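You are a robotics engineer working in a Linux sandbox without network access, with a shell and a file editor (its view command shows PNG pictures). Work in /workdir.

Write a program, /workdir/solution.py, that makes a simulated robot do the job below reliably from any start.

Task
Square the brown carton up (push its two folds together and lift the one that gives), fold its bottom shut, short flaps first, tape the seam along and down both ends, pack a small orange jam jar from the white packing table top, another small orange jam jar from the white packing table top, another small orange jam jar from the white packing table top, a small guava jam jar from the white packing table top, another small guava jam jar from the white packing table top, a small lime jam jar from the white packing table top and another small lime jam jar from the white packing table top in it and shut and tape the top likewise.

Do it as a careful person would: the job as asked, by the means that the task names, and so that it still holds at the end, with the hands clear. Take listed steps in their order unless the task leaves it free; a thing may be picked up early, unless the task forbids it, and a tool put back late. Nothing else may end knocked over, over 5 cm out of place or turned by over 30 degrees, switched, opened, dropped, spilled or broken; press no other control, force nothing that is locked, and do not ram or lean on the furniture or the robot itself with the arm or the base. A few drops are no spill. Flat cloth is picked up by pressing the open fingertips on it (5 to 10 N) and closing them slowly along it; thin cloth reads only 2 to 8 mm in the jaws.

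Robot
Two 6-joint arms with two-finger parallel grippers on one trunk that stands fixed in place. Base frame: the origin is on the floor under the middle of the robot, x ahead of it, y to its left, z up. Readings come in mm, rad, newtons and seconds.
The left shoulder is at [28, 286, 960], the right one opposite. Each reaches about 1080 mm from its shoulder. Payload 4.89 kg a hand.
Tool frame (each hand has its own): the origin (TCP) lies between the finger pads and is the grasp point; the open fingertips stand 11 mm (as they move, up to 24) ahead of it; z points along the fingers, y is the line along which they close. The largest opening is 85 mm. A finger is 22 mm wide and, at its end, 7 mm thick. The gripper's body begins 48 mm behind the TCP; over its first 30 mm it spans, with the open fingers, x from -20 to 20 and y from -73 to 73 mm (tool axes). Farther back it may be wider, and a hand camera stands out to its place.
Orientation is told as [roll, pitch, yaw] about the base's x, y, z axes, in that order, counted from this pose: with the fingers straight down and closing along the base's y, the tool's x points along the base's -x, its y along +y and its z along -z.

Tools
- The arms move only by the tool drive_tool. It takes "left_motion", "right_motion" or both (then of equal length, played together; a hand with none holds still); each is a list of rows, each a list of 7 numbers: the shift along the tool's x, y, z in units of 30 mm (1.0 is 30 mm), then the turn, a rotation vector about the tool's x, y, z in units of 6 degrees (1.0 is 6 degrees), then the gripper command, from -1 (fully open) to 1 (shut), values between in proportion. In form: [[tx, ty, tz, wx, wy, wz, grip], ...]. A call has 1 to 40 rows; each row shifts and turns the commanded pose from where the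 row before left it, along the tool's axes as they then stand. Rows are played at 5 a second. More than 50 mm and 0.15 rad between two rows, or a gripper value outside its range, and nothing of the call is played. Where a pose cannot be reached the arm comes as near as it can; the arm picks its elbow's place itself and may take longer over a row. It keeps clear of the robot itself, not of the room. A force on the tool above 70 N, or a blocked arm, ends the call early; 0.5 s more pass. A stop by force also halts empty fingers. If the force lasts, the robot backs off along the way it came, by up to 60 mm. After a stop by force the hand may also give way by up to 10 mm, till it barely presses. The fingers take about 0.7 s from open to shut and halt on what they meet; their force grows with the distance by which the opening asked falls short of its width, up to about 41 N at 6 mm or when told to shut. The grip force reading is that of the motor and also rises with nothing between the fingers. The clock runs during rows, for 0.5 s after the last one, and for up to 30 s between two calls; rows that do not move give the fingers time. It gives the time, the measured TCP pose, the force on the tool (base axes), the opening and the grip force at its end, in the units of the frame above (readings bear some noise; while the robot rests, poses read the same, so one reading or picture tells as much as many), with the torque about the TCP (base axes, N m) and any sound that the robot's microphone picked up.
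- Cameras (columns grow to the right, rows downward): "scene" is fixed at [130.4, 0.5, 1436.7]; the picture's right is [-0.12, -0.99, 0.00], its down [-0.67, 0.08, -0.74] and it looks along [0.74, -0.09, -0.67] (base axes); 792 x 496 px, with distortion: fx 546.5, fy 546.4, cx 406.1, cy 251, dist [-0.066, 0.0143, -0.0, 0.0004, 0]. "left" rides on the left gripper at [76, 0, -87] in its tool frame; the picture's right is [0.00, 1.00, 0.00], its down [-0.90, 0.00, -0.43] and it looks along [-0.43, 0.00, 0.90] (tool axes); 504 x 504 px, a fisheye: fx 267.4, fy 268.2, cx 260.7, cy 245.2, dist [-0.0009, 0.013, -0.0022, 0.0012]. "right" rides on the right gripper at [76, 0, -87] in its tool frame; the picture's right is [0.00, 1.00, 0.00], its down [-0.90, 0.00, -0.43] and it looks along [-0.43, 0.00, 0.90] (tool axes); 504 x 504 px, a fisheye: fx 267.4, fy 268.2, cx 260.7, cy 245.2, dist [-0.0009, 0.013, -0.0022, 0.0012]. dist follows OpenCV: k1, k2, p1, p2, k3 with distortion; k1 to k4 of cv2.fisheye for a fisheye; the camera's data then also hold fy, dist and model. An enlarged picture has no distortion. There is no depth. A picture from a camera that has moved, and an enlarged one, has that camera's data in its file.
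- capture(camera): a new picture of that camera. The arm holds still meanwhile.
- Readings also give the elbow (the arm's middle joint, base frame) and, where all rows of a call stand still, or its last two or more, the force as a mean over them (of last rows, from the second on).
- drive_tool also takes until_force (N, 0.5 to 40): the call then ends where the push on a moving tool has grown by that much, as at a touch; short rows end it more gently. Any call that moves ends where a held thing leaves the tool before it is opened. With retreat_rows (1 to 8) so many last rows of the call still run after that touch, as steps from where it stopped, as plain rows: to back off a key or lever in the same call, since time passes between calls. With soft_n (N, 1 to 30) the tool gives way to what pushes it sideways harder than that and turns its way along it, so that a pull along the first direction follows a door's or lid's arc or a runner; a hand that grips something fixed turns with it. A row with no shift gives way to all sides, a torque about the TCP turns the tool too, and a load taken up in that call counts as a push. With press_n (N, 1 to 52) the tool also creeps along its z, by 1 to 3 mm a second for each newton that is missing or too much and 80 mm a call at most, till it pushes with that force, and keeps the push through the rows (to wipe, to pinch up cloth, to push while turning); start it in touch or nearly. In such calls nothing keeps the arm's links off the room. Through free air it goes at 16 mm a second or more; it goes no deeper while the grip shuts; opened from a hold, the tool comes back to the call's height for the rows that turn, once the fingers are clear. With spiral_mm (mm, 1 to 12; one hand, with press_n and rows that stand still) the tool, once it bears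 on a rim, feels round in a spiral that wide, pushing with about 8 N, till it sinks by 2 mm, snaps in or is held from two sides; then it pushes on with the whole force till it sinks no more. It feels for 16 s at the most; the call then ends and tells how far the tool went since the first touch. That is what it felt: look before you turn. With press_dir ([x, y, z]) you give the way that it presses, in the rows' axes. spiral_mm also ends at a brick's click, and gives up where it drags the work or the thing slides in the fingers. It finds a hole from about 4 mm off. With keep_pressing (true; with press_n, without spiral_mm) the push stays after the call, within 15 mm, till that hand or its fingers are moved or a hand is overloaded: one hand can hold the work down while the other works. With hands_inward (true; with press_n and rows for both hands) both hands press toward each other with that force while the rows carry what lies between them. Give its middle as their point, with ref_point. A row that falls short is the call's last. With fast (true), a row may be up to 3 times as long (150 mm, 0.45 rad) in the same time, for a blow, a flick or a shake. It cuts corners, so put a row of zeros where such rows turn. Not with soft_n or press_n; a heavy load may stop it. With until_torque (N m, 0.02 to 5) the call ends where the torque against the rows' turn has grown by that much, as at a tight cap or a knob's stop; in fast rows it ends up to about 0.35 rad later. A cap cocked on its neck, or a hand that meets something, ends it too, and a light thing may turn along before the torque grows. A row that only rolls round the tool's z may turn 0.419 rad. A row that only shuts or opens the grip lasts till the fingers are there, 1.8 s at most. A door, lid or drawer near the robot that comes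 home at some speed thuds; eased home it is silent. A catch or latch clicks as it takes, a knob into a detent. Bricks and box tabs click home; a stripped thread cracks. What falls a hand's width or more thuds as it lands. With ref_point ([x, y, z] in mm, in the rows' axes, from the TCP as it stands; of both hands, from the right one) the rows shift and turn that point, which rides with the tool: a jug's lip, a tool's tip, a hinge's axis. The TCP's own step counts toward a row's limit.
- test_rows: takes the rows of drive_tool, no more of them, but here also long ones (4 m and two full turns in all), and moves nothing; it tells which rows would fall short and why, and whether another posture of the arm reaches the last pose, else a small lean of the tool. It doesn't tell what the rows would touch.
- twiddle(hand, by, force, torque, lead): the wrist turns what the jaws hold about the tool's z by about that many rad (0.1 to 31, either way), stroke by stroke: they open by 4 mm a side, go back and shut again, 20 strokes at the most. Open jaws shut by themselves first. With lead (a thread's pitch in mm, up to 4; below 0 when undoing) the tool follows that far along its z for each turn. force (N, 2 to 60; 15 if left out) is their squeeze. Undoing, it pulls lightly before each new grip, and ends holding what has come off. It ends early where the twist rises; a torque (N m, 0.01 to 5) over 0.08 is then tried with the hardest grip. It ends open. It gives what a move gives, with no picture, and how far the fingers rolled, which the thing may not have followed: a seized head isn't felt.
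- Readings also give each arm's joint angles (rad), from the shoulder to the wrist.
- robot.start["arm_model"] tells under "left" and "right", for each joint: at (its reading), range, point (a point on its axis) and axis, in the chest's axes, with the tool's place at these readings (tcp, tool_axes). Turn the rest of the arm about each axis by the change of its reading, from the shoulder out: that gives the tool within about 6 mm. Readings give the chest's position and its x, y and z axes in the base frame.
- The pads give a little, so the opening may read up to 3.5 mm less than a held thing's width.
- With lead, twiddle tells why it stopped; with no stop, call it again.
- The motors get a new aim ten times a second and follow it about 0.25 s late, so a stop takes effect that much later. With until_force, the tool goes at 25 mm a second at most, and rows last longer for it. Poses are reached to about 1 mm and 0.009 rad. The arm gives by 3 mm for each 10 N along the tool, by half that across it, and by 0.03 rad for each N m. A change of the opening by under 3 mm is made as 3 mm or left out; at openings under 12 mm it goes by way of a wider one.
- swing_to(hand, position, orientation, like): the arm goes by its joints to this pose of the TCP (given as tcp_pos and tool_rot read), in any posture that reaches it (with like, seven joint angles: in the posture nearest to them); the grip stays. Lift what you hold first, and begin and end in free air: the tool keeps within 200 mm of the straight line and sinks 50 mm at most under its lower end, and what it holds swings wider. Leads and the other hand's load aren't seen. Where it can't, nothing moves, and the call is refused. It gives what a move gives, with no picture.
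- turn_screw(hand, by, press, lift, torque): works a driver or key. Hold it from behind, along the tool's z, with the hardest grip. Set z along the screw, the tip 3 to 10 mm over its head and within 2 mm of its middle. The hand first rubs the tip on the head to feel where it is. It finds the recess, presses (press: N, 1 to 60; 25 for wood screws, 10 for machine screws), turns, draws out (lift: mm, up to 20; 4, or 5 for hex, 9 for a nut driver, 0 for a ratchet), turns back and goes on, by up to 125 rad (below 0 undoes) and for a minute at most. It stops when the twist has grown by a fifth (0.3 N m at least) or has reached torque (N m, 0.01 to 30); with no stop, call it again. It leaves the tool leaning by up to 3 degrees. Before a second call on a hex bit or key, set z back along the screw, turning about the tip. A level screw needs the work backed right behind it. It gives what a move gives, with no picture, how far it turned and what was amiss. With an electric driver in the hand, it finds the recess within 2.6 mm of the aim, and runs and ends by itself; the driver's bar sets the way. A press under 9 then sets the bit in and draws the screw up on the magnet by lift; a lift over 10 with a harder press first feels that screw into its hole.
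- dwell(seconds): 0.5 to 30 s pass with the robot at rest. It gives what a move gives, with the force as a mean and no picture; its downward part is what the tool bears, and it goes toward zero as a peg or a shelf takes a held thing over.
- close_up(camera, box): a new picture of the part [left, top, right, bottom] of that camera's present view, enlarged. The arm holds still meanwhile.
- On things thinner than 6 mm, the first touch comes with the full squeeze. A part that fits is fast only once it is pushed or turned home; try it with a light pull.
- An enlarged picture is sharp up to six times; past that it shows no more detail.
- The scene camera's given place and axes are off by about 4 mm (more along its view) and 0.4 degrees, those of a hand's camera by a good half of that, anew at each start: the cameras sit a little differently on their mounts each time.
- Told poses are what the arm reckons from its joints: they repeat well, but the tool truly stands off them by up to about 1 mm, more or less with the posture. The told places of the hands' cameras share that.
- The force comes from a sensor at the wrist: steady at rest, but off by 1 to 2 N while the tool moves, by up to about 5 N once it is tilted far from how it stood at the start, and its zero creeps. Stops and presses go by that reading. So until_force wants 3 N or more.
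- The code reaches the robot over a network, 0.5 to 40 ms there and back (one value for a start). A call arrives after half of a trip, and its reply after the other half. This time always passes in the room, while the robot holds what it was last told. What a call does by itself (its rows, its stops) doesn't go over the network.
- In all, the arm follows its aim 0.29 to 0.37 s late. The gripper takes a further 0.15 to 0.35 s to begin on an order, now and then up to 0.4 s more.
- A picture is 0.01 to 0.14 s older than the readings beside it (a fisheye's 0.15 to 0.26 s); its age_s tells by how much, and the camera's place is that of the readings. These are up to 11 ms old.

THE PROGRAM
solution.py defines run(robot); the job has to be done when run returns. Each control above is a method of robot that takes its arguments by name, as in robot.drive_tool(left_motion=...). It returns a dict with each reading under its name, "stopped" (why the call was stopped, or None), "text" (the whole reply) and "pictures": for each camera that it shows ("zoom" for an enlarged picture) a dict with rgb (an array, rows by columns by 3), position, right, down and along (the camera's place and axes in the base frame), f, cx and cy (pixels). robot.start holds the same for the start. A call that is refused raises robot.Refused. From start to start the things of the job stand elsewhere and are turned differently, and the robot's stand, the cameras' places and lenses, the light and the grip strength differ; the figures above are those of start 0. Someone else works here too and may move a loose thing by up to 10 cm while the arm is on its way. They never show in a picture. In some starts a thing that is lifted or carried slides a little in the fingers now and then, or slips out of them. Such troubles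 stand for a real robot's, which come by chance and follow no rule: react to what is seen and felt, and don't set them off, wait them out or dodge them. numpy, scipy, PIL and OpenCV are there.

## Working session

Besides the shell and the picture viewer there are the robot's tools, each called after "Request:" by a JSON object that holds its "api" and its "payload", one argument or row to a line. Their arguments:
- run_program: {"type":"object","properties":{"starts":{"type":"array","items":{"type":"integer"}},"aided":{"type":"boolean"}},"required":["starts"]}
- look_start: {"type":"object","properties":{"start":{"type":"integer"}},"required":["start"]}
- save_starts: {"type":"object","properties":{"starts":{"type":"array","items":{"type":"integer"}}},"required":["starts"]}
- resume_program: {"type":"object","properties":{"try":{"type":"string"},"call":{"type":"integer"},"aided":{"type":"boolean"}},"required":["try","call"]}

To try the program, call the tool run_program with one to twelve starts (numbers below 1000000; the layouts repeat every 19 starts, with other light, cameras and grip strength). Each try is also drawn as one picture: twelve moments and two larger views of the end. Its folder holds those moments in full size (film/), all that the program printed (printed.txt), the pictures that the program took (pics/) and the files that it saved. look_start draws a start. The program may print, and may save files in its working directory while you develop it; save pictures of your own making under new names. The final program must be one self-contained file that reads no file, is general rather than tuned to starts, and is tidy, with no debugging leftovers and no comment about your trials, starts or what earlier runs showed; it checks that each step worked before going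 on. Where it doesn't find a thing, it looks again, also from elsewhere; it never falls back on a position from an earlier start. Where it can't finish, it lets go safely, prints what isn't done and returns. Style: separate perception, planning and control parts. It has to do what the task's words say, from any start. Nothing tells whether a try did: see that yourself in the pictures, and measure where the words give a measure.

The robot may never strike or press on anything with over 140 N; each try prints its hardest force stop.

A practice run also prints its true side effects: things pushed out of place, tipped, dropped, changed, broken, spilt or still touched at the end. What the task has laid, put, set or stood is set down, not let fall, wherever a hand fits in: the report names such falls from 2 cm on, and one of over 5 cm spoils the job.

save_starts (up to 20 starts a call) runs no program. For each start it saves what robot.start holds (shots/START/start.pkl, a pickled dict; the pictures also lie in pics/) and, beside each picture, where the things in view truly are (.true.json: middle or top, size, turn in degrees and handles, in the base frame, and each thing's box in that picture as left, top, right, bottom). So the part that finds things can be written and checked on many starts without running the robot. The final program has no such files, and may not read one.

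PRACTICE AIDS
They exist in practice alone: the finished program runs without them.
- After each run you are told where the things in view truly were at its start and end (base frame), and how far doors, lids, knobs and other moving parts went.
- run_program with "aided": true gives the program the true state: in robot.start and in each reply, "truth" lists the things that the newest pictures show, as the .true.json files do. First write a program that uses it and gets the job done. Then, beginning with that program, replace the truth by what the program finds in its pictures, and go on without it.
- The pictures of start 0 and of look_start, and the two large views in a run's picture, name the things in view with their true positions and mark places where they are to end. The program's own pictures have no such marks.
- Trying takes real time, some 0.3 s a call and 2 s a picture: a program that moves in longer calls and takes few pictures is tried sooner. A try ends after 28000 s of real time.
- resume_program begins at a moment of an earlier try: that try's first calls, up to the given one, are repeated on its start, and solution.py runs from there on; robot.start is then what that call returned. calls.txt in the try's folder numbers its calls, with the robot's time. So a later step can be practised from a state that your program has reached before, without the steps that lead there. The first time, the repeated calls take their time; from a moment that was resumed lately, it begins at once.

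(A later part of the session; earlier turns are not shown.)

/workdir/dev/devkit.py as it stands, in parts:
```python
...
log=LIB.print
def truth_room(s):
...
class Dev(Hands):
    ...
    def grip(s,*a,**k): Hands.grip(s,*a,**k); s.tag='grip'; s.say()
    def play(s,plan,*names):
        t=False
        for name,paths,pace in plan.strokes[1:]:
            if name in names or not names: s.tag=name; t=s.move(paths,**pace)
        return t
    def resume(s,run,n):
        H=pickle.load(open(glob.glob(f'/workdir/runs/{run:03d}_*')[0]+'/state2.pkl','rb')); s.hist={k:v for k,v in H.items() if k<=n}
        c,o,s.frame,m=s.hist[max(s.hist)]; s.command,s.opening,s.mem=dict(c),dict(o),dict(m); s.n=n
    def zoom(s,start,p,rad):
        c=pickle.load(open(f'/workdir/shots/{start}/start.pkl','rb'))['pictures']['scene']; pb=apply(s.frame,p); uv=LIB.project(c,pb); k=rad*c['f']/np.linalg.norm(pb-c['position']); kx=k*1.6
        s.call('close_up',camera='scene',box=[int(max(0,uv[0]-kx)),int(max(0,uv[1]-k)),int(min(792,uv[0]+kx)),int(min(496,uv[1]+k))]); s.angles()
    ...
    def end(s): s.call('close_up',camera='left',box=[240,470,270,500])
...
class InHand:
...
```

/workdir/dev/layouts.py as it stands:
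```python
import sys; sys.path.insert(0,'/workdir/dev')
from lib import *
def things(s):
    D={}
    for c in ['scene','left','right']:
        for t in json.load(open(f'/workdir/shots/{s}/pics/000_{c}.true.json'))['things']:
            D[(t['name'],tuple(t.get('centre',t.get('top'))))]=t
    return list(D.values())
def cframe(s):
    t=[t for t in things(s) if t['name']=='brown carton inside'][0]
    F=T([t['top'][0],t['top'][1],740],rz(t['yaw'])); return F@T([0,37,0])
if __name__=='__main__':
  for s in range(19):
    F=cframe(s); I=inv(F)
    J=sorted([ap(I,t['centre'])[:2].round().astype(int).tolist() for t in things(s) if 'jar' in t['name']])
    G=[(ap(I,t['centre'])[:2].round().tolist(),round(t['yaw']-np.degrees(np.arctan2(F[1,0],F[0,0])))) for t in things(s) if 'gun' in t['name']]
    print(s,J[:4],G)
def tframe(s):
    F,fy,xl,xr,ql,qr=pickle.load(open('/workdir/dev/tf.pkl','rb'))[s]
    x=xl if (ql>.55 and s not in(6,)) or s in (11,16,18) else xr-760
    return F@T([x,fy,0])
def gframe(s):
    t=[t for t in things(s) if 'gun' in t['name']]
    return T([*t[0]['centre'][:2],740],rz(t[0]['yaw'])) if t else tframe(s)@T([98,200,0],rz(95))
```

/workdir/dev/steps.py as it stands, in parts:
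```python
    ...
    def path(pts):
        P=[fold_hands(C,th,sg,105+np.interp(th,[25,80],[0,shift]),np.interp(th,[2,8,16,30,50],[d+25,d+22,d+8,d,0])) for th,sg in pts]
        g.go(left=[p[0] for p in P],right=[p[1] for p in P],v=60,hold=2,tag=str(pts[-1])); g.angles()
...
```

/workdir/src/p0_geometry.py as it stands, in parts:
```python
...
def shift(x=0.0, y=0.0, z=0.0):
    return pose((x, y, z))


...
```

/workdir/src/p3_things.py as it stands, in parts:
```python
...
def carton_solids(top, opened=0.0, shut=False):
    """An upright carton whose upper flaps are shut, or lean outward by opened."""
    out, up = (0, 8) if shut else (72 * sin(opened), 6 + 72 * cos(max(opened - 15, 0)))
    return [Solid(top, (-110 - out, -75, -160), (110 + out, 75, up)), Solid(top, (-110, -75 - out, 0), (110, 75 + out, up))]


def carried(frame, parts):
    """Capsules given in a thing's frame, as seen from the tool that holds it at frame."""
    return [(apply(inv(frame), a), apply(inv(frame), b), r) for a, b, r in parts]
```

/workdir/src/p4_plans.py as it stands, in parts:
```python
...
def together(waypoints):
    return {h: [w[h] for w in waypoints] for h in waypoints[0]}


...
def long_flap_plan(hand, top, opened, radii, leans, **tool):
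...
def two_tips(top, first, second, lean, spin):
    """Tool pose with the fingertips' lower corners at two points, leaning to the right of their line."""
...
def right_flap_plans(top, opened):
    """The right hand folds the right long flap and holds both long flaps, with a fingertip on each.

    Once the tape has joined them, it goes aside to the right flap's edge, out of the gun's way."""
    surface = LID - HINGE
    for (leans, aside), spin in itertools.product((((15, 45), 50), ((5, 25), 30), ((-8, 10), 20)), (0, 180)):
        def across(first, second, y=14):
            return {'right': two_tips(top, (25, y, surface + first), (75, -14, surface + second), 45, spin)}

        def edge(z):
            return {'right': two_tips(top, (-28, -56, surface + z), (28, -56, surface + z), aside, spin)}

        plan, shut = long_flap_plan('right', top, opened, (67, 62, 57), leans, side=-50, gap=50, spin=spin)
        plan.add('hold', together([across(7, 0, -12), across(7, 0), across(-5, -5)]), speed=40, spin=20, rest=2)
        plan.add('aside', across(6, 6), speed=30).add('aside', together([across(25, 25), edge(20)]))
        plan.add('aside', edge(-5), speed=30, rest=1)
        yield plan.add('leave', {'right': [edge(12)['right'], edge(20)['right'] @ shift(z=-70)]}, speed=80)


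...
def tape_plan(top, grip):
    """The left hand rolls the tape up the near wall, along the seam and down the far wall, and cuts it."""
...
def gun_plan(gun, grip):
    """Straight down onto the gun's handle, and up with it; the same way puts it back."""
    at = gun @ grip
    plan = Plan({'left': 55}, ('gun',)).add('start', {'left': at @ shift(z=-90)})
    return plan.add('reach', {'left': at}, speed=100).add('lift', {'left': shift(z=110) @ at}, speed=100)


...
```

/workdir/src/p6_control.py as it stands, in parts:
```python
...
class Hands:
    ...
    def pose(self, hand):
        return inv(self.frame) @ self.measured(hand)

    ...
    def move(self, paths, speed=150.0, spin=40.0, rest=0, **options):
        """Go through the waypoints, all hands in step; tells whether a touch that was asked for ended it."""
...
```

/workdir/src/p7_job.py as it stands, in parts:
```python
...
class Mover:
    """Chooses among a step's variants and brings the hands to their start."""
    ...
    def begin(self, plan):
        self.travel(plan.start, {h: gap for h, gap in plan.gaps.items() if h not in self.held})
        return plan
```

```bash
cd /workdir && cat dev/final.py dev/devkit.py solution.py
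```

```text
import glob
for _f in sorted(glob.glob('/workdir/src/p*.py'))+['/workdir/dev/devkit.py']: exec(compile(open(_f).read(),_f,'exec'))
"""dev helpers on top of the final parts (exec'd after them)"""
import sys,os,pickle,glob,json,builtins
sys.path.insert(0,'/workdir/dev')
import layouts as LY, lib as LIB
np.set_printoptions(precision=1,suppress=True,linewidth=200)
log=LIB.print
def truth_room(s):
    F=LY.tframe(s); I=inv(F); room=Room(I@shift(0,0,960)); T=LY.things(s)
    L=[t for t in T if t['name']=='carton leaflet']
    c=apply(I,L[0]['centre']) if L else vec(430,450,0)
    jars={}
    for t in T:
        if 'jar' in t['name']: jars[tuple(t['centre'])]=(t['name'].split()[1],apply(I,t['centre'])*(1,1,0))
    jars=list(jars.values()); gun=I@LY.gframe(s); flat=I@LY.cframe(s)
    room.solids=dict(table=table_solids(),around=surroundings(),leaflet=leaflet_solids(shift(c[0],c[1]-96)),gun=gun_solids(gun),jars=jar_solids([p for _,p in jars]))
    return F,room,gun,flat,jars
def why(room,plan,place=None,others=None):
    """which check binds"""
    out={}; J={}
    for h,P in plan.frames.items():
        q,b=room.arms[h].joints(P if place is None else place@P); J[h]=q; out[h[0]+' reach']=-b.max()-5
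        e,r=room.arms[h].capsules(q,plan.gaps[h],plan.held.get(h,())); A=room.arms[h]
        out[h[0]+' self']=A.own_margin(q,e,r).min()
        lim=np.minimum(q-A.LIMITS[:,0],A.LIMITS[:,1]-q).min(0); out[h[0]+f' lim{lim.argmin()+1}']=250*(lim.min()-.04)-.01; out[h[0]+' q5']=250*(q[:,4].min()-.25)-.01
        if np.abs(np.diff(q,axis=0)).max(initial=0)>2: out[h[0]+' jump']=-500
        S=room.solids
        for n in S:
            room.solids={n:S[n]}; out[h[0]+' '+n]=room.margins({h:q},plan.gaps,plan.held,plan.touch).min()+.01
        room.solids=S
    if len(J)==2:
        S=room.solids; room.solids={}; out['pair']=room.margins(J,plan.gaps,plan.held).min()+.02; room.solids=S
    k=min(out,key=out.get); return f'{k} {out[k]:.0f}'
class Dev(Hands):
    def __init__(s,robot,n=0):
        Hands.__init__(s,robot); s.n=n; s.truth=robot.start.get('truth'); s.tag=''; s.hist={}; s.mem={}
    def call(s,c,**k):
        r=Hands.call(s,c,**k); s.n+=1
        if 'truth' in r: s.truth=r['truth']
        return r
    def say(s):
        r=s.reply
        log(f"[{s.n}] t={r['time']:.0f} {s.tag}",*[f"{h[0].upper()} p{s.pose(h)[:3,3]} f{s.force(h)} g{s.gap(h):.1f}" for h in HANDS],*[LIB.short(l) for l in r['text'].split('\n') if not l.startswith(('time','chest','left_','right_','left joints','right joints'))]); s.tag=''
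        s.hist[s.n]=(dict(s.command),dict(s.opening),s.frame,dict(s.mem)); pickle.dump(s.hist,open('state2.pkl','wb'))
    def drive(s,*a,**k):
        try: return Hands.drive(s,*a,**k)
        finally: s.say()
    def grip(s,*a,**k): Hands.grip(s,*a,**k); s.tag='grip'; s.say()
    def play(s,plan,*names):
        t=False
        for name,paths,pace in plan.strokes[1:]:
            if name in names or not names: s.tag=name; t=s.move(paths,**pace)
        return t
    def resume(s,run,n):
        H=pickle.load(open(glob.glob(f'/workdir/runs/{run:03d}_*')[0]+'/state2.pkl','rb')); s.hist={k:v for k,v in H.items() if k<=n}
        c,o,s.frame,m=s.hist[max(s.hist)]; s.command,s.opening,s.mem=dict(c),dict(o),dict(m); s.n=n
    def zoom(s,start,p,rad):
        c=pickle.load(open(f'/workdir/shots/{start}/start.pkl','rb'))['pictures']['scene']; pb=apply(s.frame,p); uv=LIB.project(c,pb); k=rad*c['f']/np.linalg.norm(pb-c['position']); kx=k*1.6
        s.call('close_up',camera='scene',box=[int(max(0,uv[0]-kx)),int(max(0,uv[1]-k)),int(min(792,uv[0]+kx)),int(min(496,uv[1]+k))]); s.angles()
    F=property(lambda s:s.frame); body=LIB.Rig.body; angles=LIB.Rig.angles; show=LIB.Rig.show
    def thing(s,name): return [t for t in s.truth if t['name']==name]
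    def place(s):
        t=s.thing('brown carton')[0]; c=apply(inv(s.frame),t['centre']); return c,t['yaw']-heading(s.frame),t['tilt']
    def end(s): s.call('close_up',camera='left',box=[240,470,270,500])
def draw(view,pieces,ok=None,scale=2,crop=None,gain=1.2,im=None):
    if im is None: im=cv2.resize(np.clip(view.rgb*gain,0,255).astype(np.uint8),None,fx=scale,fy=scale,interpolation=cv2.INTER_CUBIC)
    uv=(view.project(pieces.mean(1))+.5)*scale-.5
    for i,p in enumerate(uv):
        if ok is not None and np.isnan(ok[i]): continue
        cv2.circle(im,tuple(np.round(p*16).astype(int).clip(-99999,99999).tolist()),22,(0,255,255) if ok is None else (0,255,0) if ok[i] else (255,0,255),-1,cv2.LINE_AA,4)
    if crop: im=im[crop[1]*scale:crop[3]*scale,crop[0]*scale:crop[2]*scale]
    return im
def sheet(ims,cols,out='/workdir/view/m.png',width=None):
    from PIL import Image
    if width: ims=[cv2.resize(i,(width,int(i.shape[0]*width/i.shape[1])),interpolation=cv2.INTER_AREA) for i in ims]
    h=max(i.shape[0] for i in ims); w=max(i.shape[1] for i in ims); rows=-(-len(ims)//cols); M=np.zeros((rows*h,cols*w,3),np.uint8)
    for k,i in enumerate(ims): M[k//cols*h:k//cols*h+i.shape[0],k%cols*w:k%cols*w+i.shape[1]]=i
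    Image.fromarray(M).save(out)
ROLL=np.concatenate([circle((35.6,9.3,52),52.5,48),circle((35.6,9.3,55.7),13.7,16)])
class InHand:
    def __init__(s,g,grip):
        s.g=g; s.grip=grip; s.off=np.zeros(3); s.x=np.zeros(4)
        v=s.view(); s.off,ok=fit_edges([v],lambda x,eye=None:ROLL+x if eye is None else np.ones(len(ROLL),bool),s.off,vec(4,4,4),(12,6,3,1.5)); log('   roll offset',s.off,np.nanmean(ok))
    def view(s):
        p=s.g.call('capture',camera='left')['pictures']['left']; return View(p,s.g.measured('left')@inv(s.grip))
    def slip(s,x): c=vec(s.grip[0,3],0,29); return pose(c+x[1:],ry(x[0]))@pose(-c)
    def __call__(s,tag=''):
        v=s.view(); best=None
        for a in (0,4,-4,8):
            x,ok=fit_edges([v],lambda x,eye=None:apply(s.slip(x),ROLL)+s.off if eye is None else np.ones(len(ROLL),bool),vec(a,0,0,0),vec(5,1,1,1),(10,5,3,1.5))
            if best is None or np.nanmean(ok)>best[0]: best=(np.nanmean(ok),x)
        log('   slip',tag,best[1],round(best[0],2),'torque',np.round(100*(s.g.measured('left')@inv(s.grip))[:3,:3].T@s.g.reply['left_ft_torque'])); return inv(s.slip(best[1]))@s.grip
import sys; sys.path.insert(0,'/workdir/dev')
from final import *
def run(robot):
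    F,room,gun,flat,jars=truth_room(12)
    g=Dev(robot); g.resume(36,281); m=Mover(g,room)
    look=lambda:g.zoom(12,[300,130,80],190)
    try:
        top=pose((297.5,122.1,83.75),rz(110))
        room.solids['carton']=carton_solids(top,shut=True); room.solids['jars']=[]
        right=next(right_flap_plans(top,52))
        gun=inv(F)@pose((491.3,238.3,740),rz(50))
        gp=gun_plan(gun,GUN_GRIPS[0]); m.begin(gp); g.play(gp,'reach'); g.grip({'left':0}); 
        G2=inv(gun)@g.pose('left'); log(G2[:3,3])
        ih=InHand(g,G2); g.play(gp,'lift'); ih('lift')
        del room.solids['gun']; m.held['left']=carried(G2,GUN_PARTS)
        plan=tape_plan(top,G2); m.begin(plan); g.play(plan,'near'); ih('near'); g.play(plan,'on'); ih()
        def along(s):
            centre,normal=seam_point(s)
            return gun_pose(top,G2,centre,np.interp(s,[-25,10,40,150,240],[0,-25,-35,-35,-42]),normal,np.interp(s,[10,28],[4,6]))
        for S in ((-28,-20),(-14,-8,-4,0),(2.5,5,7.5,10),(12.5,15,17.5,20),(22.5,25,28),(32,38,45)):
            g.tag=f's {S[-1]}'; g.move({'left':[along(s) for s in S]},speed=35,spin=15,rest=2); ih()
        for name,paths,pace in right.strokes:
            if name=='aside': g.move(paths,**pace); ih()
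        for s in (52,60,75):
            g.tag=f'x {s-132}'; g.move({'left':along(s)},speed=45,spin=15,rest=2); ih()
    except Trouble as e: log('TROUBLE',e); look()
    g.end()
```

```bash
cd /workdir && cat dev/steps.py && cat dev/layouts.py dev/t_feas.py && cat lg mz && nproc && free -g
```

```text
from lib import *
from layouts import *
from kin import *
def tipoff(gap): return float(np.interp(gap,[0,30,45,60,85],[24,23.7,22.3,19,11]))
def drag(g,C,goal):
    """C, goal: flat carton frames in table frame"""
    P=lambda F,z:(F@down([-50,0,z+9+19],0),F@down([170,0,z+12+19],0))
    l,r=P(C,120); g.go(left=l,right=r,gl=60,gr=60,v=200)
    l,r=P(C,8); g.go(left=l,right=r)
    l,r=P(C,-3); g.go(left=l,right=r,v=25,hold=1,tag='press')
    l,r=P(goal,-3); g.go(left=l,right=r,v=60,w=15,tag='dragged')
    l,r=P(goal,60); g.go(left=l,right=r)
def fold_hands(C,th,sig,bx,pre=0):
    """fingertip edges on the end walls; th corner angle, sig slope of the front wall, bx x of lower right hinge"""
    a=np.radians(th-sig); s=np.radians(sig); w=A([np.cos(a),0,np.sin(a)]); n=A([-np.sin(a),0,np.cos(a)])
    B=A([bx,0,3.5+np.interp(sig,[0,10],[0,3])]); L=B+210*A([-np.cos(s),0,np.sin(s)]); Rf=B+140*w
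    t=np.interp(th,[35,95],[0,30])
    cl=L+3.5*n+np.interp(th,[35,95],[0,10])*w; cl[2]=max(cl[2]-np.interp(th,[35,60],[5.5,0]),1.5+22*np.sin(np.radians(t)))
    cr=Rf-3.5*n; cr[2]=max(1.5,cr[2]-np.interp(th,[2,15,60],[6,6,16])); cr[0]-=pre
    if th-sig>90: cr[0]+=16*np.tan(a-np.pi/2)
    return C@T(cl,ry(-t))@T([-11,0,23.7],R0), C@T(cr)@T([11,0,23.7],R0@rz(g_right_yaw))
g_right_yaw=0
def square(g,C,over=137,shift=90):
    l,r=fold_hands(C,2,0,105); sl,sr=C@T([-7,0,0])@inv(C)@l,C@T([7,0,0])@inv(C)@r
    up=T([0,0,70]); g.go(left=up@sl,right=up@sr,gl=30,gr=30); g.go(left=sl,right=sr,v=80)
    g.go(left=l,v=20); g.go(right=C@T([-15,0,0])@inv(C)@r,until_force=6,v=10,tag='touch')
    d=(inv(C)@r)[0,3]-(inv(C)@g.aim('right'))[0,3]; print('slack',d)
    g.go(right=fold_hands(C,2,0,105,d+25)[1],v=25,tag='pushed'); g.zoom('scene',ap(C,[70,0,40]),200); g.angles()
    def path(pts):
        P=[fold_hands(C,th,sg,105+np.interp(th,[25,80],[0,shift]),np.interp(th,[2,8,16,30,50],[d+25,d+22,d+8,d,0])) for th,sg in pts]
        g.go(left=[p[0] for p in P],right=[p[1] for p in P],v=60,hold=2,tag=str(pts[-1])); g.angles()
    path([(t,0) for t in (5,8,12,16)]); path([(t,0) for t in (20,25,30,35,40)]); path([(t,0) for t in range(45,70,5)]); path([(t,0) for t in range(70,96,5)])
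    path([(95+s,s) for s in np.linspace(0,over-95,4)[1:]/2]); path([(95+s,s) for s in np.linspace((over-95)/2,over-95,4)[1:]]); g.zoom('scene',ap(C,[70,0,80]),200)
    path([(95+s,s) for s in np.linspace(over-95,0,8)[1:]])
    g.go(left=g.by('left',C[:3,:3]@[-20,0,10]),right=g.by('right',C[:3,:3]@[40,0,0]),v=40); g.angles()
def turn_path(K0,K1,n=9,half=(108.5,113.5,73.5),clear=10):
    """carton centre frames from K0 to K1, kept clear of the table"""
    P=[]
    for s in np.linspace(0,1,n+1):
        K=lerp(K0,K1,s); K[2,3]=np.abs(K[2,:3])@A(half)+clear; P.append(K)
    return P
def stand_up(g,K0,K1,cam=1):
    """K: carton centre frame, x along long wall, y toward top flaps, z from front to back wall"""
    z=A([0,np.sin(np.radians(55)),-np.cos(np.radians(55))])
    G=tool([-106.75,-92,-15],z,y=[cam,0,0])
    g.go(left=K0@G@T([0,0,-120]),gl=50,v=200,w=60); g.go(left=K0@G,v=80)
    g.grip(left=0)
    g.go(left=[K@G for K in turn_path(K0,K1)],v=100,w=35,tag='turned')
    g.go(left=K1@G,v=20,tag='down'); g.grip(left=40)
    g.go(left=K1@G@T([0,0,-80]))
def pivots(g):
    return {''.join(w[0] for w in t['name'].split()[2:]):(ap(inv(g.F),t['pivot']),g.F[:3,:3].T@A(t['axis'])) for t in g.truth if 'pivot' in t}
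def flap_tool(Hf,th,r,tau,off=0,y=0,w=11,tip=24,spin=0):
    """Hf: hinge frame (x inward, z up). Fingertip corner on the flap's outer face at radius r"""
    a=np.radians(th); b=np.radians(tau); d=A([np.sin(a),0,np.cos(a)]); n=A([-np.cos(a),0,np.sin(a)]); m=A([np.cos(b),0,np.sin(b)])
    P=r*d+(1.75+off+w*abs(n@m))*n+A([0,y,0])
    return Hf@T(P,ry(-tau))@T([0,0,tip],R0@rz(spin))
def hinges(g):
    """hinge frames (x inward, z up) of the four upper flaps from truth, keys l r f b"""
    P=pivots(g); up=[k for k in P if len(k)==3]; zt=max(P[k][0][2] for k in up); out={}
    up=[k for k in up if P[k][0][2]>zt-20]; c=np.mean([P[k][0] for k in up],0)
    for k in up:
        p,a=P[k]; x=np.cross(a,[0,0,1]); x=unit(x*np.sign(x@(c-p))); out[k[0]]=T(p,np.c_[x,np.cross([0,0,1],x),[0,0,1]])
    return out
def frame_from_truth(g):
    Hs=hinges(g); L=[Hs[k] for k in 'fb' if k in Hs]
    t=[t for t in g.truth if t['name']=='brown carton inside'][0]; c=ap(inv(g.F),t['top']); yaw=t['yaw']-np.degrees(np.arctan2(g.F[1,0],g.F[0,0]))
    if len(L)==2: c=(L[0][:3,3]+L[1][:3,3])/2
    return T([c[0],c[1],L[0][2,3]-4],rz(yaw%180))
def hinge(K,side):
    yaw,d,z={'near':(0,106.75,0),'far':(180,106.75,0),'right':(90,71.75,4),'left':(-90,71.75,4)}[side]
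    return K@T([0,0,z],rz(yaw))@T([-d,0,0])
def open_tool(Hf,th,r,tau,off=0,y=0,spin=90):
    M=flap_tool(Hf,th,r,tau,off,y,w=3.5,tip=11,spin=spin); M[:3,3]+=46*Hf[:3,:3]@A([np.cos(np.radians(tau)),0,np.sin(np.radians(tau))]); return M
def close_paths(K):
    N,Fa,Rr,Lf=[hinge(K,s) for s in('near','far','right','left')]; I=np.interp
    a=lambda th,tau,off=0:open_tool(N,th,I(th,[50,90],[55,60.5]),tau,off,-20,-90)
    b=lambda th,off=0:flap_tool(Fa,th,I(th,[40,90],[53,47]),I(th,[0,90],[15,40]),off)
    bl=lambda th,off=0:flap_tool(Lf,th,I(th,[40,90],[58,48]),I(th,[0,90],[15,42]),off,-50)
    ar=lambda th,off=0:open_tool(Rr,th,I(th,[20,90],[55,26]),I(th,[0,90],[10,0]),off,-55,90)
    return a,b,bl,ar
def close_flaps(g,K,look):
    a,b,bl,ar=close_paths(K); up=T([0,0,70])
    g.go(left=up@b(0,25),right=up@a(0,25,25),gl=0,gr=85,v=200,w=60)
    g.go(left=b(0,25),right=a(0,25,25)); 
    th=range(0,51,10); g.go(left=[b(t) for t in th],right=[a(t,25) for t in th],v=50,hold=1); look()
    th=range(60,101,10); g.go(left=[b(t) for t in th],right=[a(t,25) for t in th],v=50,hold=1); look()
    g.go(right=[a(97,t) for t in (15,7,0)],v=50,hold=1,tag='bridged')
    g.go(left=[b(70),T([0,0,100])@b(70)],v=100); look()
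    g.go(left=[up@bl(0,25),bl(0,25)],v=200,w=60)
    g.go(left=[bl(t) for t in range(0,51,10)],v=50,hold=1); look()
    g.go(left=[bl(t) for t in range(60,91,10)]+[bl(90,-2)],v=50,hold=1); look()
    g.go(right=[g.by('right',[0,0,110]),up@ar(0,25),ar(0,25)],v=200,w=60); g.angles()
    g.go(right=[ar(t) for t in range(0,51,10)],v=50,hold=1); look()
    g.go(right=[ar(t) for t in range(60,91,10)]+[ar(90,-3)],v=50,hold=1); look()
    g.go(left=g.by('left',[-60,0,100])); look()
GR=T([-45,-15,33],ry(-20)@R0@rz(180))
def two_tips(K,P1,P2,lean):
    """fingertips' lower corners at P1,P2 (K frame); tool leans to the right of P1->P2, camera on that side"""
    P1,P2=A(P1,float),A(P2,float); d=unit(P2-P1); gap=np.linalg.norm(P2-P1)-7
    side=unit(np.cross(d,[0,0,1])); upv=np.cross(side,d); a=np.radians(lean)
    z=-(np.cos(a)*upv+np.sin(a)*side); x=np.cos(a)*side-np.sin(a)*upv
    return K@tool((P1+P2)/2-11*x-tipoff(gap)*z,z,x=x),gap
def gun_from_truth(g):
    t=[t for t in g.truth if 'gun' in t['name']][0]; return inv(g.F)@T([*t['centre'][:2],740],rz(t['yaw']))
def roller_cmd(c,n,N,th):
    """commanded roller centre (x,z) that puts the real one at c with push N against normal n"""
    a=np.radians(th+10); soft=A([np.cos(a),np.sin(a)]); n=A(n,float); t=np.radians(th)
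    off=2*A([np.sin(t),-np.cos(t)])-2.9*A([np.cos(t),np.sin(t)])
    return A(c,float)-N*(0.3*n+1.6*soft*(soft@n))-off
S1=12*np.radians(25); S2=S1+8.3; S3=S2+12*np.radians(65); SEND=2*S3+210
def seam_point(s):
    """roller centre and normal at path length s; s=0 at the near wall's top edge, S3 at the start of the top"""
    nn=lambda b:A([-np.cos(b),np.sin(b)]); p1=A([-108.5,-1.75]); p2=A([-105,5.75])
    if s<0: return p1+[-12,s],nn(0)
    if s<S1: return p1+12*nn(s/12),nn(s/12)
    if s<S2: return p1+(p2-p1)*(s-S1)/8.3+12*nn(S1/12),nn(S1/12)
    if s<S3: b=(s-8.3)/12; return p2+12*nn(b),nn(b)
    if s<=SEND/2: return p2+[s-S3,12],A([0,1.])
    p,n=seam_point(SEND-s); return p*[-1,1],n*[-1,1]
def side_tips(W,side,a,push,gap=50,lean=50):
    n=A([0,side,0.]); av=ry(a)@A([0,0,1.]); s,c=np.sin(np.radians(lean)),np.cos(np.radians(lean))
    z=-(s*n+c*av); x=-c*n+s*av
    return W@tool((73.5-push)*n-11*x-tipoff(gap)*z,z,x=x)
def flip_frames(W0,W1,under0,under1,n=9,clear=12):
    out=[]
    for s in np.linspace(0,1,n+1):
        ph=np.radians(90*s); W=lerp(W0,W1,s); W[2,3]=under0*np.cos(ph)+under1*np.sin(ph)+clear; out.append((W,90*s))
    return out
def chk(g,h,Ms):
    o=[]
    for M in Ms:
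        q=ik(h,g.F@M); o.append(-999 if q is None else min(selfgap(h,q)[0],250*limgap(q),250*(q[4]-.2)))
    return round(min(o))
def spread_tool(Hf,th,r,tau,off=0,spin=0):
    """fingertip corner on the flap's inner face; th outward angle"""
    a=np.radians(th); b=np.radians(tau); d=A([-np.sin(a),0,np.cos(a)]); n=A([np.cos(a),0,np.sin(a)]); m=A([np.cos(b),0,np.sin(b)])
    return Hf@T(r*d+(1.75+off+11*abs(n@m))*n,ry(-tau))@T([0,0,24],R0@rz(spin))
import sys; sys.path.insert(0,'/workdir/dev')
from lib import *
def things(s):
    D={}
    for c in ['scene','left','right']:
        for t in json.load(open(f'/workdir/shots/{s}/pics/000_{c}.true.json'))['things']:
            D[(t['name'],tuple(t.get('centre',t.get('top'))))]=t
    return list(D.values())
def cframe(s):
    t=[t for t in things(s) if t['name']=='brown carton inside'][0]
    F=T([t['top'][0],t['top'][1],740],rz(t['yaw'])); return F@T([0,37,0])
if __name__=='__main__':
  for s in range(19):
    F=cframe(s); I=inv(F)
    J=sorted([ap(I,t['centre'])[:2].round().astype(int).tolist() for t in things(s) if 'jar' in t['name']])
    G=[(ap(I,t['centre'])[:2].round().tolist(),round(t['yaw']-np.degrees(np.arctan2(F[1,0],F[0,0])))) for t in things(s) if 'gun' in t['name']]
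    print(s,J[:4],G)
def tframe(s):
    F,fy,xl,xr,ql,qr=pickle.load(open('/workdir/dev/tf.pkl','rb'))[s]
    x=xl if (ql>.55 and s not in(6,)) or s in (11,16,18) else xr-760
    return F@T([x,fy,0])
def gframe(s):
    t=[t for t in things(s) if 'gun' in t['name']]
    return T([*t[0]['centre'][:2],740],rz(t[0]['yaw'])) if t else tframe(s)@T([98,200,0],rz(95))
import sys,time; sys.path.insert(0,'/workdir/dev')
from final import *
Room.AMPLE=25
E4=np.eye(4)
def stages(tag,z,opened):
    top=shift(z=z)
    return {tag+k:[v] for k,v in dict(tape=[tape_plan(top,G) for G in GUN_GRIPS],aside=[aside_plan(top,s,l) for s in (0,180) for l in (50,30)],right=list(right_flap_plans(top,opened)),left=list(left_flap_plans(top,opened)),short=list(short_flap_plans(top,opened))).items()}
S={**stages('T',84,45),**stages('B',153,0),'ss':[list(spread_plans(shift(z=84),('near','far')))],'sl':[list(spread_plans(shift(z=84),('left','right')))]}
FL=[]
for yaw in (0,-90,90,180):
    half,side=(73.5,108.5) if yaw%180==0 else (108.5,73.5); Y=turn(rz(yaw))
    for way in (1,-1): FL.append(((yaw,way),[list(tip_over_plans(h,Y,Y,half,hs,way)) for hs in ((side,LID),(114,side)) for h in HANDS]))
def search(room,hds,things):
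    best=(-100,None,'')
    for hd in hds:
      for u in (340,380,300,420,460):
        for dv in (0,20,45,75):
            v=108*abs(sin(hd))+73*abs(cos(hd))-8+dv; K=pose((u,v,0),rz(hd)); sol=room.solids
            worst=(Solid(K,(-110,-75,-1),(110,75,100)).distance(things).min()-21.5-10,'foot')
            for n,(P,) in S.items():
                if worst[0]<=best[0]: break
                room.solids={k:x for k,x in sol.items() if not(n[0]=='T' and k=='jars') and not(n[1:]=='tape' and k=='gun')}
                p,m=room.best(P,K)
                if m<worst[0]: worst=(m,n+':'+why(room,p,K) if m>best[0] else '')
            room.solids=sol
            if worst[0]>best[0]:
                fb=(-999,)
                for key,parts in FL:
                    if cos(hd+key[0]-60)<0: continue
                    w=(99,)
                    for P in parts:
                        p,m=room.best(P,K)
                        if m<w[0]: w=(m,f'flip{key}'+why(room,p,K))
                        if m<max(fb[0],best[0]): break
                    if w[0]>fb[0]: fb=w
                if fb[0]<worst[0]: worst=fb
            if worst[0]>best[0]: best=(worst[0],(u,round(v),hd),worst[1])
    return f'{best[0]:.0f} {best[1]} {best[2]}'
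for s in map(int,sys.argv[1:]):
    F,room,gun,flat,jars=truth_room(s); t=time.time()
    G=apply(gun,[(-140,-15,0),(-80,-15,0),(-20,-15,0),(36,-20,0),(135,-42,0)]); J=np.vstack([[p for _,p in jars],G])
    print(s,search(room,(100,110,90,120,80) if s not in (8,13,16,18) else (150,140,160,130),J),round(time.time()-t),flush=True)
#!/bin/bash
d=$(ls -d /workdir/runs/* | tail -${2:-1} | head -1); echo $d; cut -c1-${W:-230} $d/log.txt | tail -${1:-60}
#!/bin/bash
# mz cols width [indices of zoom pictures of the last run, python slice]
d=$(ls -d /workdir/runs/* | tail -1)
python3 - "$d" "$1" "$2" "${3:-:-1}" <<'P'
import sys,glob,subprocess
d,c,w,sl=sys.argv[1:]
F=sorted(f for f in glob.glob(d+'/pics/*.png') if not f.split('/')[-1].startswith('000'))
F=[F[i] for i in eval(sl)] if sl[0]=='[' else eval('F['+sl+']')
subprocess.run(['python3','/workdir/mont.py','/workdir/view/m.png',c,w]+F); print([f.split('/')[-1] for f in F])
P
2
               total        used        free      shared  buff/cache   available
Mem:               3           0           3           0           0           3
Swap:              0           0           0
```

View /workdir/start0/pics/000_scene.png

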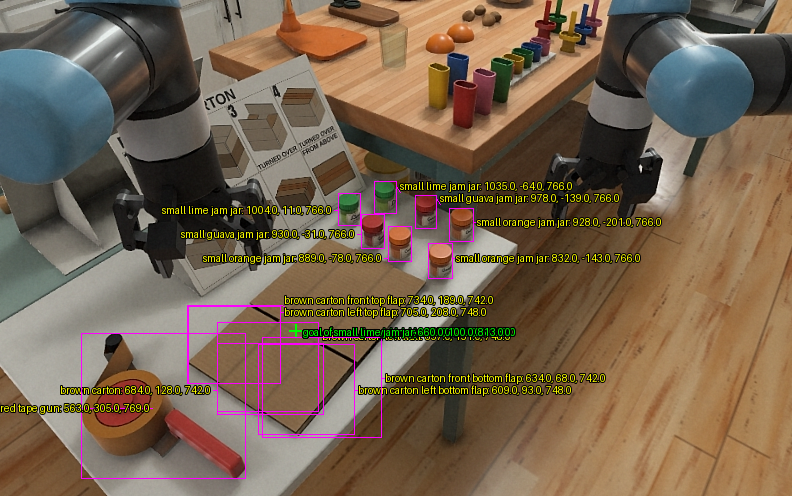

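```bash
cd /workdir && python3 - <<'E'
import re
p='src/p4_plans.py'; s=open(p).read()
old=s[s.index("    for (leans, aside), spin in itertools.product((((15, 45), 50)"):s.index("def seam_point")]
new='''    for leans, aside in (((15, 45), 50), ((5, 25), 40), ((-8, 10), 33)):
        def across(first, second, y=14, away=0):
            return {'right': two_tips(top, (25, y - away, surface + first), (75, -14 - away, surface + second), 45, 0)}

        def edge(z, away=0):
            return {'right': two_tips(top, (-28, -56 - away, surface + z), (28, -56 - away, surface + z), aside, 0)}

        plan, shut = long_flap_plan('right', top, opened, (67, 62, 57), leans, side=-50, gap=50, spin=0)
        plan.add('hold', together([across(7, 0, -12), across(7, 0), across(-5, -5)]), speed=40, spin=20, rest=2)
        plan.add('aside', across(8, 8), speed=40).add('aside', together([across(12, 12, away=65), edge(12, 8)]), speed=100)
        plan.add('aside', together([edge(4), edge(-5)]), speed=30, rest=1)
        yield plan.add('leave', {'right': [edge(12)['right'], edge(20)['right'] @ shift(z=-70)]}, speed=80)


'''
s=s.replace(old,new); open(p,'w').write(s)
E
cat > solution.py <<'E'
import sys; sys.path.insert(0,'/workdir/dev')
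from final import *
def run(robot):
    F,room,gun,flat,jars=truth_room(12)
    g=Dev(robot); g.resume(36,281); m=Mover(g,room)
    look=lambda:g.zoom(12,[300,130,80],190)
    try:
        top=pose((297.5,122.1,83.75),rz(110))
        room.solids['carton']=carton_solids(top,shut=True); room.solids['jars']=[]
        right=next(right_flap_plans(top,52))
        gun=inv(F)@pose((491.3,238.3,740),rz(50))
        gp=gun_plan(gun,GUN_GRIPS[0]); m.begin(gp); g.play(gp,'reach'); g.grip({'left':0},2); 
        G2=inv(gun)@g.pose('left'); log(G2[:3,3])
        ih=InHand(g,G2); g.play(gp,'lift')
        del room.solids['gun']; m.held['left']=carried(G2,GUN_PARTS)
        plan=tape_plan(top,G2); m.begin(plan); g.move(plan.strokes[1][1],rest=2); G3=ih('near'); plan=tape_plan(top,G3)
        g.play(plan,'near','on','up'); ih('up')
        g.play(right,'aside'); ih('aside'); look()
        g.play(plan,'along'); ih('along'); look()
        g.play(plan,'over','down'); ih('down')
        for t in (-44,-40,-36,-32):
            g.sounds=[]; g.play(plan,f'cut {t}')
            if any('snap' in s for s in g.sounds): break
        g.play(plan,'leave'); G4=ih('left'); look()
        g.play(right,'leave'); look()
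    except Trouble as e: log('TROUBLE',e); look()
    g.end()
E
```

```text
(no output)
```

Request:
{"api": "resume_program", "payload": {
  "try": "036_start12",
  "call": 281,
  "aided": true
}}

```text
start 12: the program ran to its end; ended at 597 s after 33 calls; force stops 0; side effects: parcel gun is still touched; picture: runs/041_start12/film.png
truly, at the start (base frame, mm): brown carton middle [582.0, 14.0, 742.0], turned -35.0 degrees; small orange jam jar middle [832.0, -280.0, 766.0], turned -36.0 degrees; brown carton inside top [560.0, -16.0, 813.0], turned -35.0 degrees; small orange jam jar middle [811.0, -145.0, 766.0], turned -53.0 degrees; small orange jam jar middle [767.0, -218.0, 766.0], turned -56.0 degrees; small guava jam jar middle [903.0, -209.0, 766.0], turned -46.0 degrees; small guava jam jar middle [848.0, -90.0, 766.0], turned -47.0 degrees; small lime jam jar middle [899.0, -42.0, 766.0], turned -34.0 degrees; small lime jam jar middle [975.0, -122.0, 766.0], turned -31.0 degrees; brown carton back bottom flap middle [650.0, -131.0, 751.0], turned to 0.0 degrees (shut 90.0, open 0.0); red tape gun middle [492.0, 234.0, 769.0], turned 50.0 degrees; brown carton left top flap middle [596.0, 96.0, 748.0], turned to 0.0 degrees (shut 90.0, open 0.0); brown carton front top flap middle [627.0, 78.0, 742.0], turned to 0.0 degrees (shut 90.0, open 0.0); brown carton left wall middle [553.0, 34.0, 748.0], turned to 2.0 degrees (shut 90.0, open 0.0); brown carton back wall middle [696.0, -67.0, 751.0], turned to 178.0 degrees (shut 90.0, open 0.0); brown carton front bottom flap middle [536.0, -50.0, 742.0], turned to 0.0 degrees (shut 90.0, open 0.0)
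truly, at the end (base frame, mm): brown carton middle [646.0, 7.0, 785.0], turned -115.0 degrees; red tape gun middle [660.0, 204.0, 1008.0], turned -113.0 degrees; brown carton front top flap middle [614.0, 22.0, 828.0], turned to 90.0 degrees (shut 90.0, open 0.0); brown carton left top flap middle [610.0, 101.0, 824.0], turned to 89.7 degrees (shut 90.0, open 0.0); brown carton right top flap middle [551.0, -28.0, 824.0], turned to 89.7 degrees (shut 90.0, open 0.0); brown carton back top flap middle [548.0, 51.0, 828.0], turned to 90.0 degrees (shut 90.0, open 0.0); brown carton front bottom flap middle [614.0, 22.0, 742.0], turned to 90.0 degrees (shut 90.0, open 0.0); brown carton left wall middle [625.0, 134.0, 785.0], turned to 89.5 degrees (shut 90.0, open 0.0); brown carton right wall middle [536.0, -60.0, 785.0], turned to 89.5 degrees (shut 90.0, open 0.0); brown carton back wall middle [515.0, 66.0, 785.0], turned to 90.5 degrees (shut 90.0, open 0.0); carton leaflet middle [927.0, 168.0, 873.0], turned -39.0 degrees; ice pop mould middle [1003.0, -296.0, 942.0], turned -41.0 degrees
truly, parts that move: brown carton back bottom flap turns from 90 (shut) to 0 (open) degrees: 0 at the start, 0 to 90 on the way, 90 at the end; brown carton left top flap turns from 90 (shut) to 0 (open) degrees: 0 at the start, 0 to 90 on the way, 89.7 at the end; brown carton front top flap turns from 90 (shut) to 0 (open) degrees: 0 at the start, 0 to 90.3 on the way, 90 at the end; brown carton left wall turns from 90 (shut) to 0 (open) degrees: 2 at the start, 2 to 89.5 on the way, 89.5 at the end; brown carton back wall turns from 90 (shut) to 0 (open) degrees: 178 at the start, 90.5 to 178 on the way, 90.5 at the end; brown carton front bottom flap turns from 90 (shut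) to 0 (open) degrees: 0 at the start, 0 to 90 on the way, 90 at the end; brown carton back top flap turns from 90 (shut) to 0 (open) degrees: 90.3 at the start, 90 to 90.3 on the way, 90 at the end; brown carton right top flap turns from 90 (shut) to 0 (open) degrees: 90 at the start, 89.7 to 90 on the way, 89.7 at the end
```

```bash
cd /workdir && W=260 ./lg 50; ./mz 2 700 '[3,5,8,9]'
```

```text
/workdir/runs/041_start12
[282] t=550  L p[115.8 127.4 118.3] f[0.6 0.9 0.3] g54.7 R p[287.8 169.4 111.8] f[ 0.5  1.8 12.9] g50.4
[283] t=552 reach L p[113.1 158.2  33.4] f[0.4 0.4 0.4] g54.7 R p[287.8 169.4 111.8] f[-0.2  1.3 13.6] g50.4
[284] t=553 grip L p[112.8 157.8  33.7] f[1.2 0.8 0.2] g22.1 R p[287.8 169.4 111.8] f[ 0.3  2.  13.1] g50.4
[-44.6 -17.   33.7]
   roll offset [ 0.3  0.8 -0.1] 0.984375
[286] t=555 lift L p[112.8 158.2 143.8] f[ 0.1  0.8 -4.3] g22.1 R p[287.8 169.5 111.8] f[ 0.8  1.8 12.9] g50.4
[287] t=560  L p[360.7 -67.3 256.1] f[-0.8  1.1 -7.7] g22.1 R p[287.8 169.5 111.8] f[ 0.1  1.8 13.2] g50.4
[288] t=561  L p[347.6 -34.6 230.6] f[-0.6  1.1 -8. ] g22.1 R p[287.8 169.5 111.8] f[ 0.4  1.7 13.2] g50.4
   slip near [ 5.9  3.6 -0.9  0.2] 0.97 torque [18. 30. -4.]
[290] t=562 near L p[349.4 -35.2 234.3] f[-0.8  1.6 -8. ] g22.1 R p[287.9 169.4 111.8] f[ 0.6  1.8 12.9] g50.4
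[291] t=564 on L p[343.6 -18.8 237.5] f[ 1.2 -3.2 -8.1] g22.1 R p[287.9 169.4 111.8] f[ 0.2  1.8 13.3] g50.4 heard: rip
[292] t=572 up L p[292.9 119.8 275.8] f[-0.7  0.7 -7.2] g22.1 R p[287.8 169.5 111.8] f[ 0.4  1.7 13.6] g50.4 heard: rip, rip, rip
   slip up [ 6.6  3.6 -0.7  0.8] 0.94 torque [31. 32.  3.]
[294] t=573 aside L p[293.1 119.6 275.7] f[-0.1 -0.6 -5.9] g22.1 R p[287.8 168.3 119.4] f[-0.1  2.5 -0.9] g49.9
[295] t=575 aside L p[293.1 120.  275.7] f[-0.4  0.7 -6.4] g22.1 R p[367.2 147.6 123.8] f[1.1 2.3 1. ] g49.9 heard: rip
[296] t=577 aside L p[292.9 119.7 275.9] f[-0.5  0.5 -6.7] g22.1 R p[359.5 145.4 111.2] f[-0.6  1.4 14.1] g50.4
   slip aside [ 6.9  3.9 -0.6  0.8] 0.95 torque [33. 36. 12.]
       c[365.  146.6  45. ] yaw-70 tilt90 bw=90.5 bbf=90.0 lw=89.5 rw=89.5 btf=90.0 ftf=90.0 ltf=89.7 rtf=89.7
[299] t=583 along L p[221.3 319.9 262.9] f[-0.5  0.2 -8.9] g22.1 R p[359.5 145.4 111.2] f[-0.1  1.1 14.3] g50.4 heard: snap, rip, rip, rip, rip
   slip along [ 6.8  4.2 -0.9  0.8] 0.91 torque [32. 29. -7.]
       c[365.  146.6  45. ] yaw-70 tilt90 bw=90.5 bbf=90.0 lw=89.5 rw=89.5 btf=90.0 ftf=90.0 ltf=89.7 rtf=89.7
[302] t=586 over L p[212.8 342.9 234.3] f[-0.7  0.7 -8.9] g22.1 R p[359.6 145.5 111.2] f[-0.8  1.2 14.8] g50.4
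[303] t=587 down L p[212.7 342.5 233.4] f[-1.6  3.1 -8.5] g22.1 R p[359.6 145.5 111.2] f[-0.4  1.  14.3] g50.4
[304] t=590 down L p[213.2 342.9 189. ] f[-1.3  3.  -8.9] g22.1 R p[359.6 145.5 111.2] f[-0.3  1.1 14.8] g50.4
   slip down [ 4.6  1.2 -1.6  0. ] 0.53 torque [ 33.  25. -48.]
[306] t=591 cut -44 L p[217.3 331.7 196.8] f[-2.2  3.  -9.2] g22.1 R p[359.6 145.5 111.2] f[-0.2  1.3 14.5] g50.4
[307] t=592 cut -40 L p[220.6 321.2 203.8] f[-1.9  3.9 -8.9] g22.1 R p[359.6 145.5 111.2] f[-0.3  0.7 14.5] g50.4 heard: snap
[308] t=593 leave L p[216.3 334.2 206.9] f[-0.4  0.1 -9. ] g22.1 R p[359.6 145.5 111.2] f[-0.2  1.3 14.5] g50.4
[309] t=595 leave L p[215.9 335.2 296.3] f[-0.8  0.6 -8.9] g22.1 R p[359.6 145.5 111.2] f[-0.5  1.6 14. ] g50.4
   slip left [ 4.4  1.2 -1.2  0.2] 0.52 torque [35. 32. -5.]
       c[365.  146.6  45. ] yaw-70 tilt90 bw=90.5 bbf=90.0 lw=89.5 rw=89.5 btf=90.0 ftf=90.0 ltf=89.7 rtf=89.7
[312] t=597 leave L p[216.1 335.2 296.1] f[-1.1  0.8 -8.7] g22.1 R p[409.7 163.4 176.6] f[-0.1  1.2  1. ] g49.9
       c[365.  146.6  45. ] yaw-70 tilt90 bw=90.5 bbf=90.0 lw=89.5 rw=89.5 btf=90.0 ftf=90.0 ltf=89.7 rtf=89.7
['360_left.png', '366_zoom.png', '373_left.png', '378_left.png']
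```

View /workdir/view/m.png

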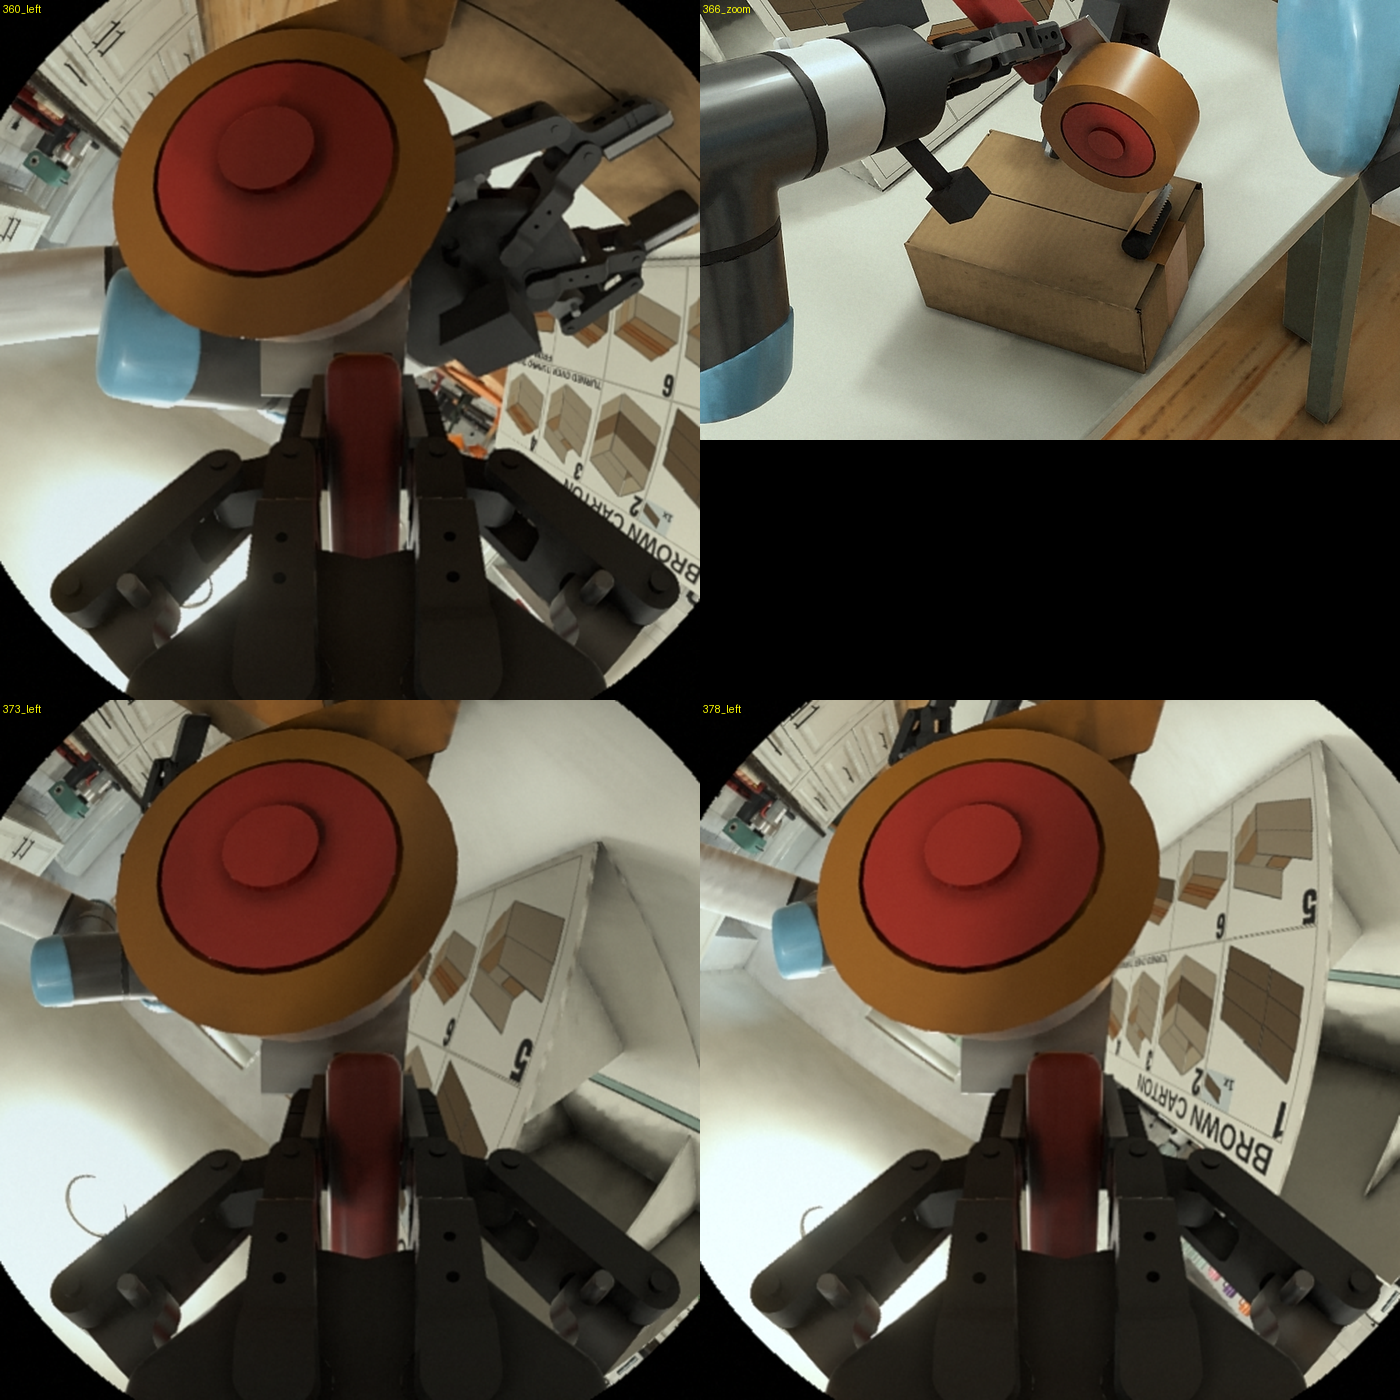

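```bash
cd /workdir && ls runs/041*/pics/*.png | xargs -n1 basename | tr '\n' ' '; ./mz 2 700 '[7,10,11]'
```

```text
348_zoom.png 352_left.png 356_left.png 360_left.png 365_left.png 366_zoom.png 368_left.png 369_zoom.png 373_left.png 378_left.png 379_zoom.png 381_zoom.png 382_zoom.png ['369_zoom.png', '379_zoom.png', '381_zoom.png']
```

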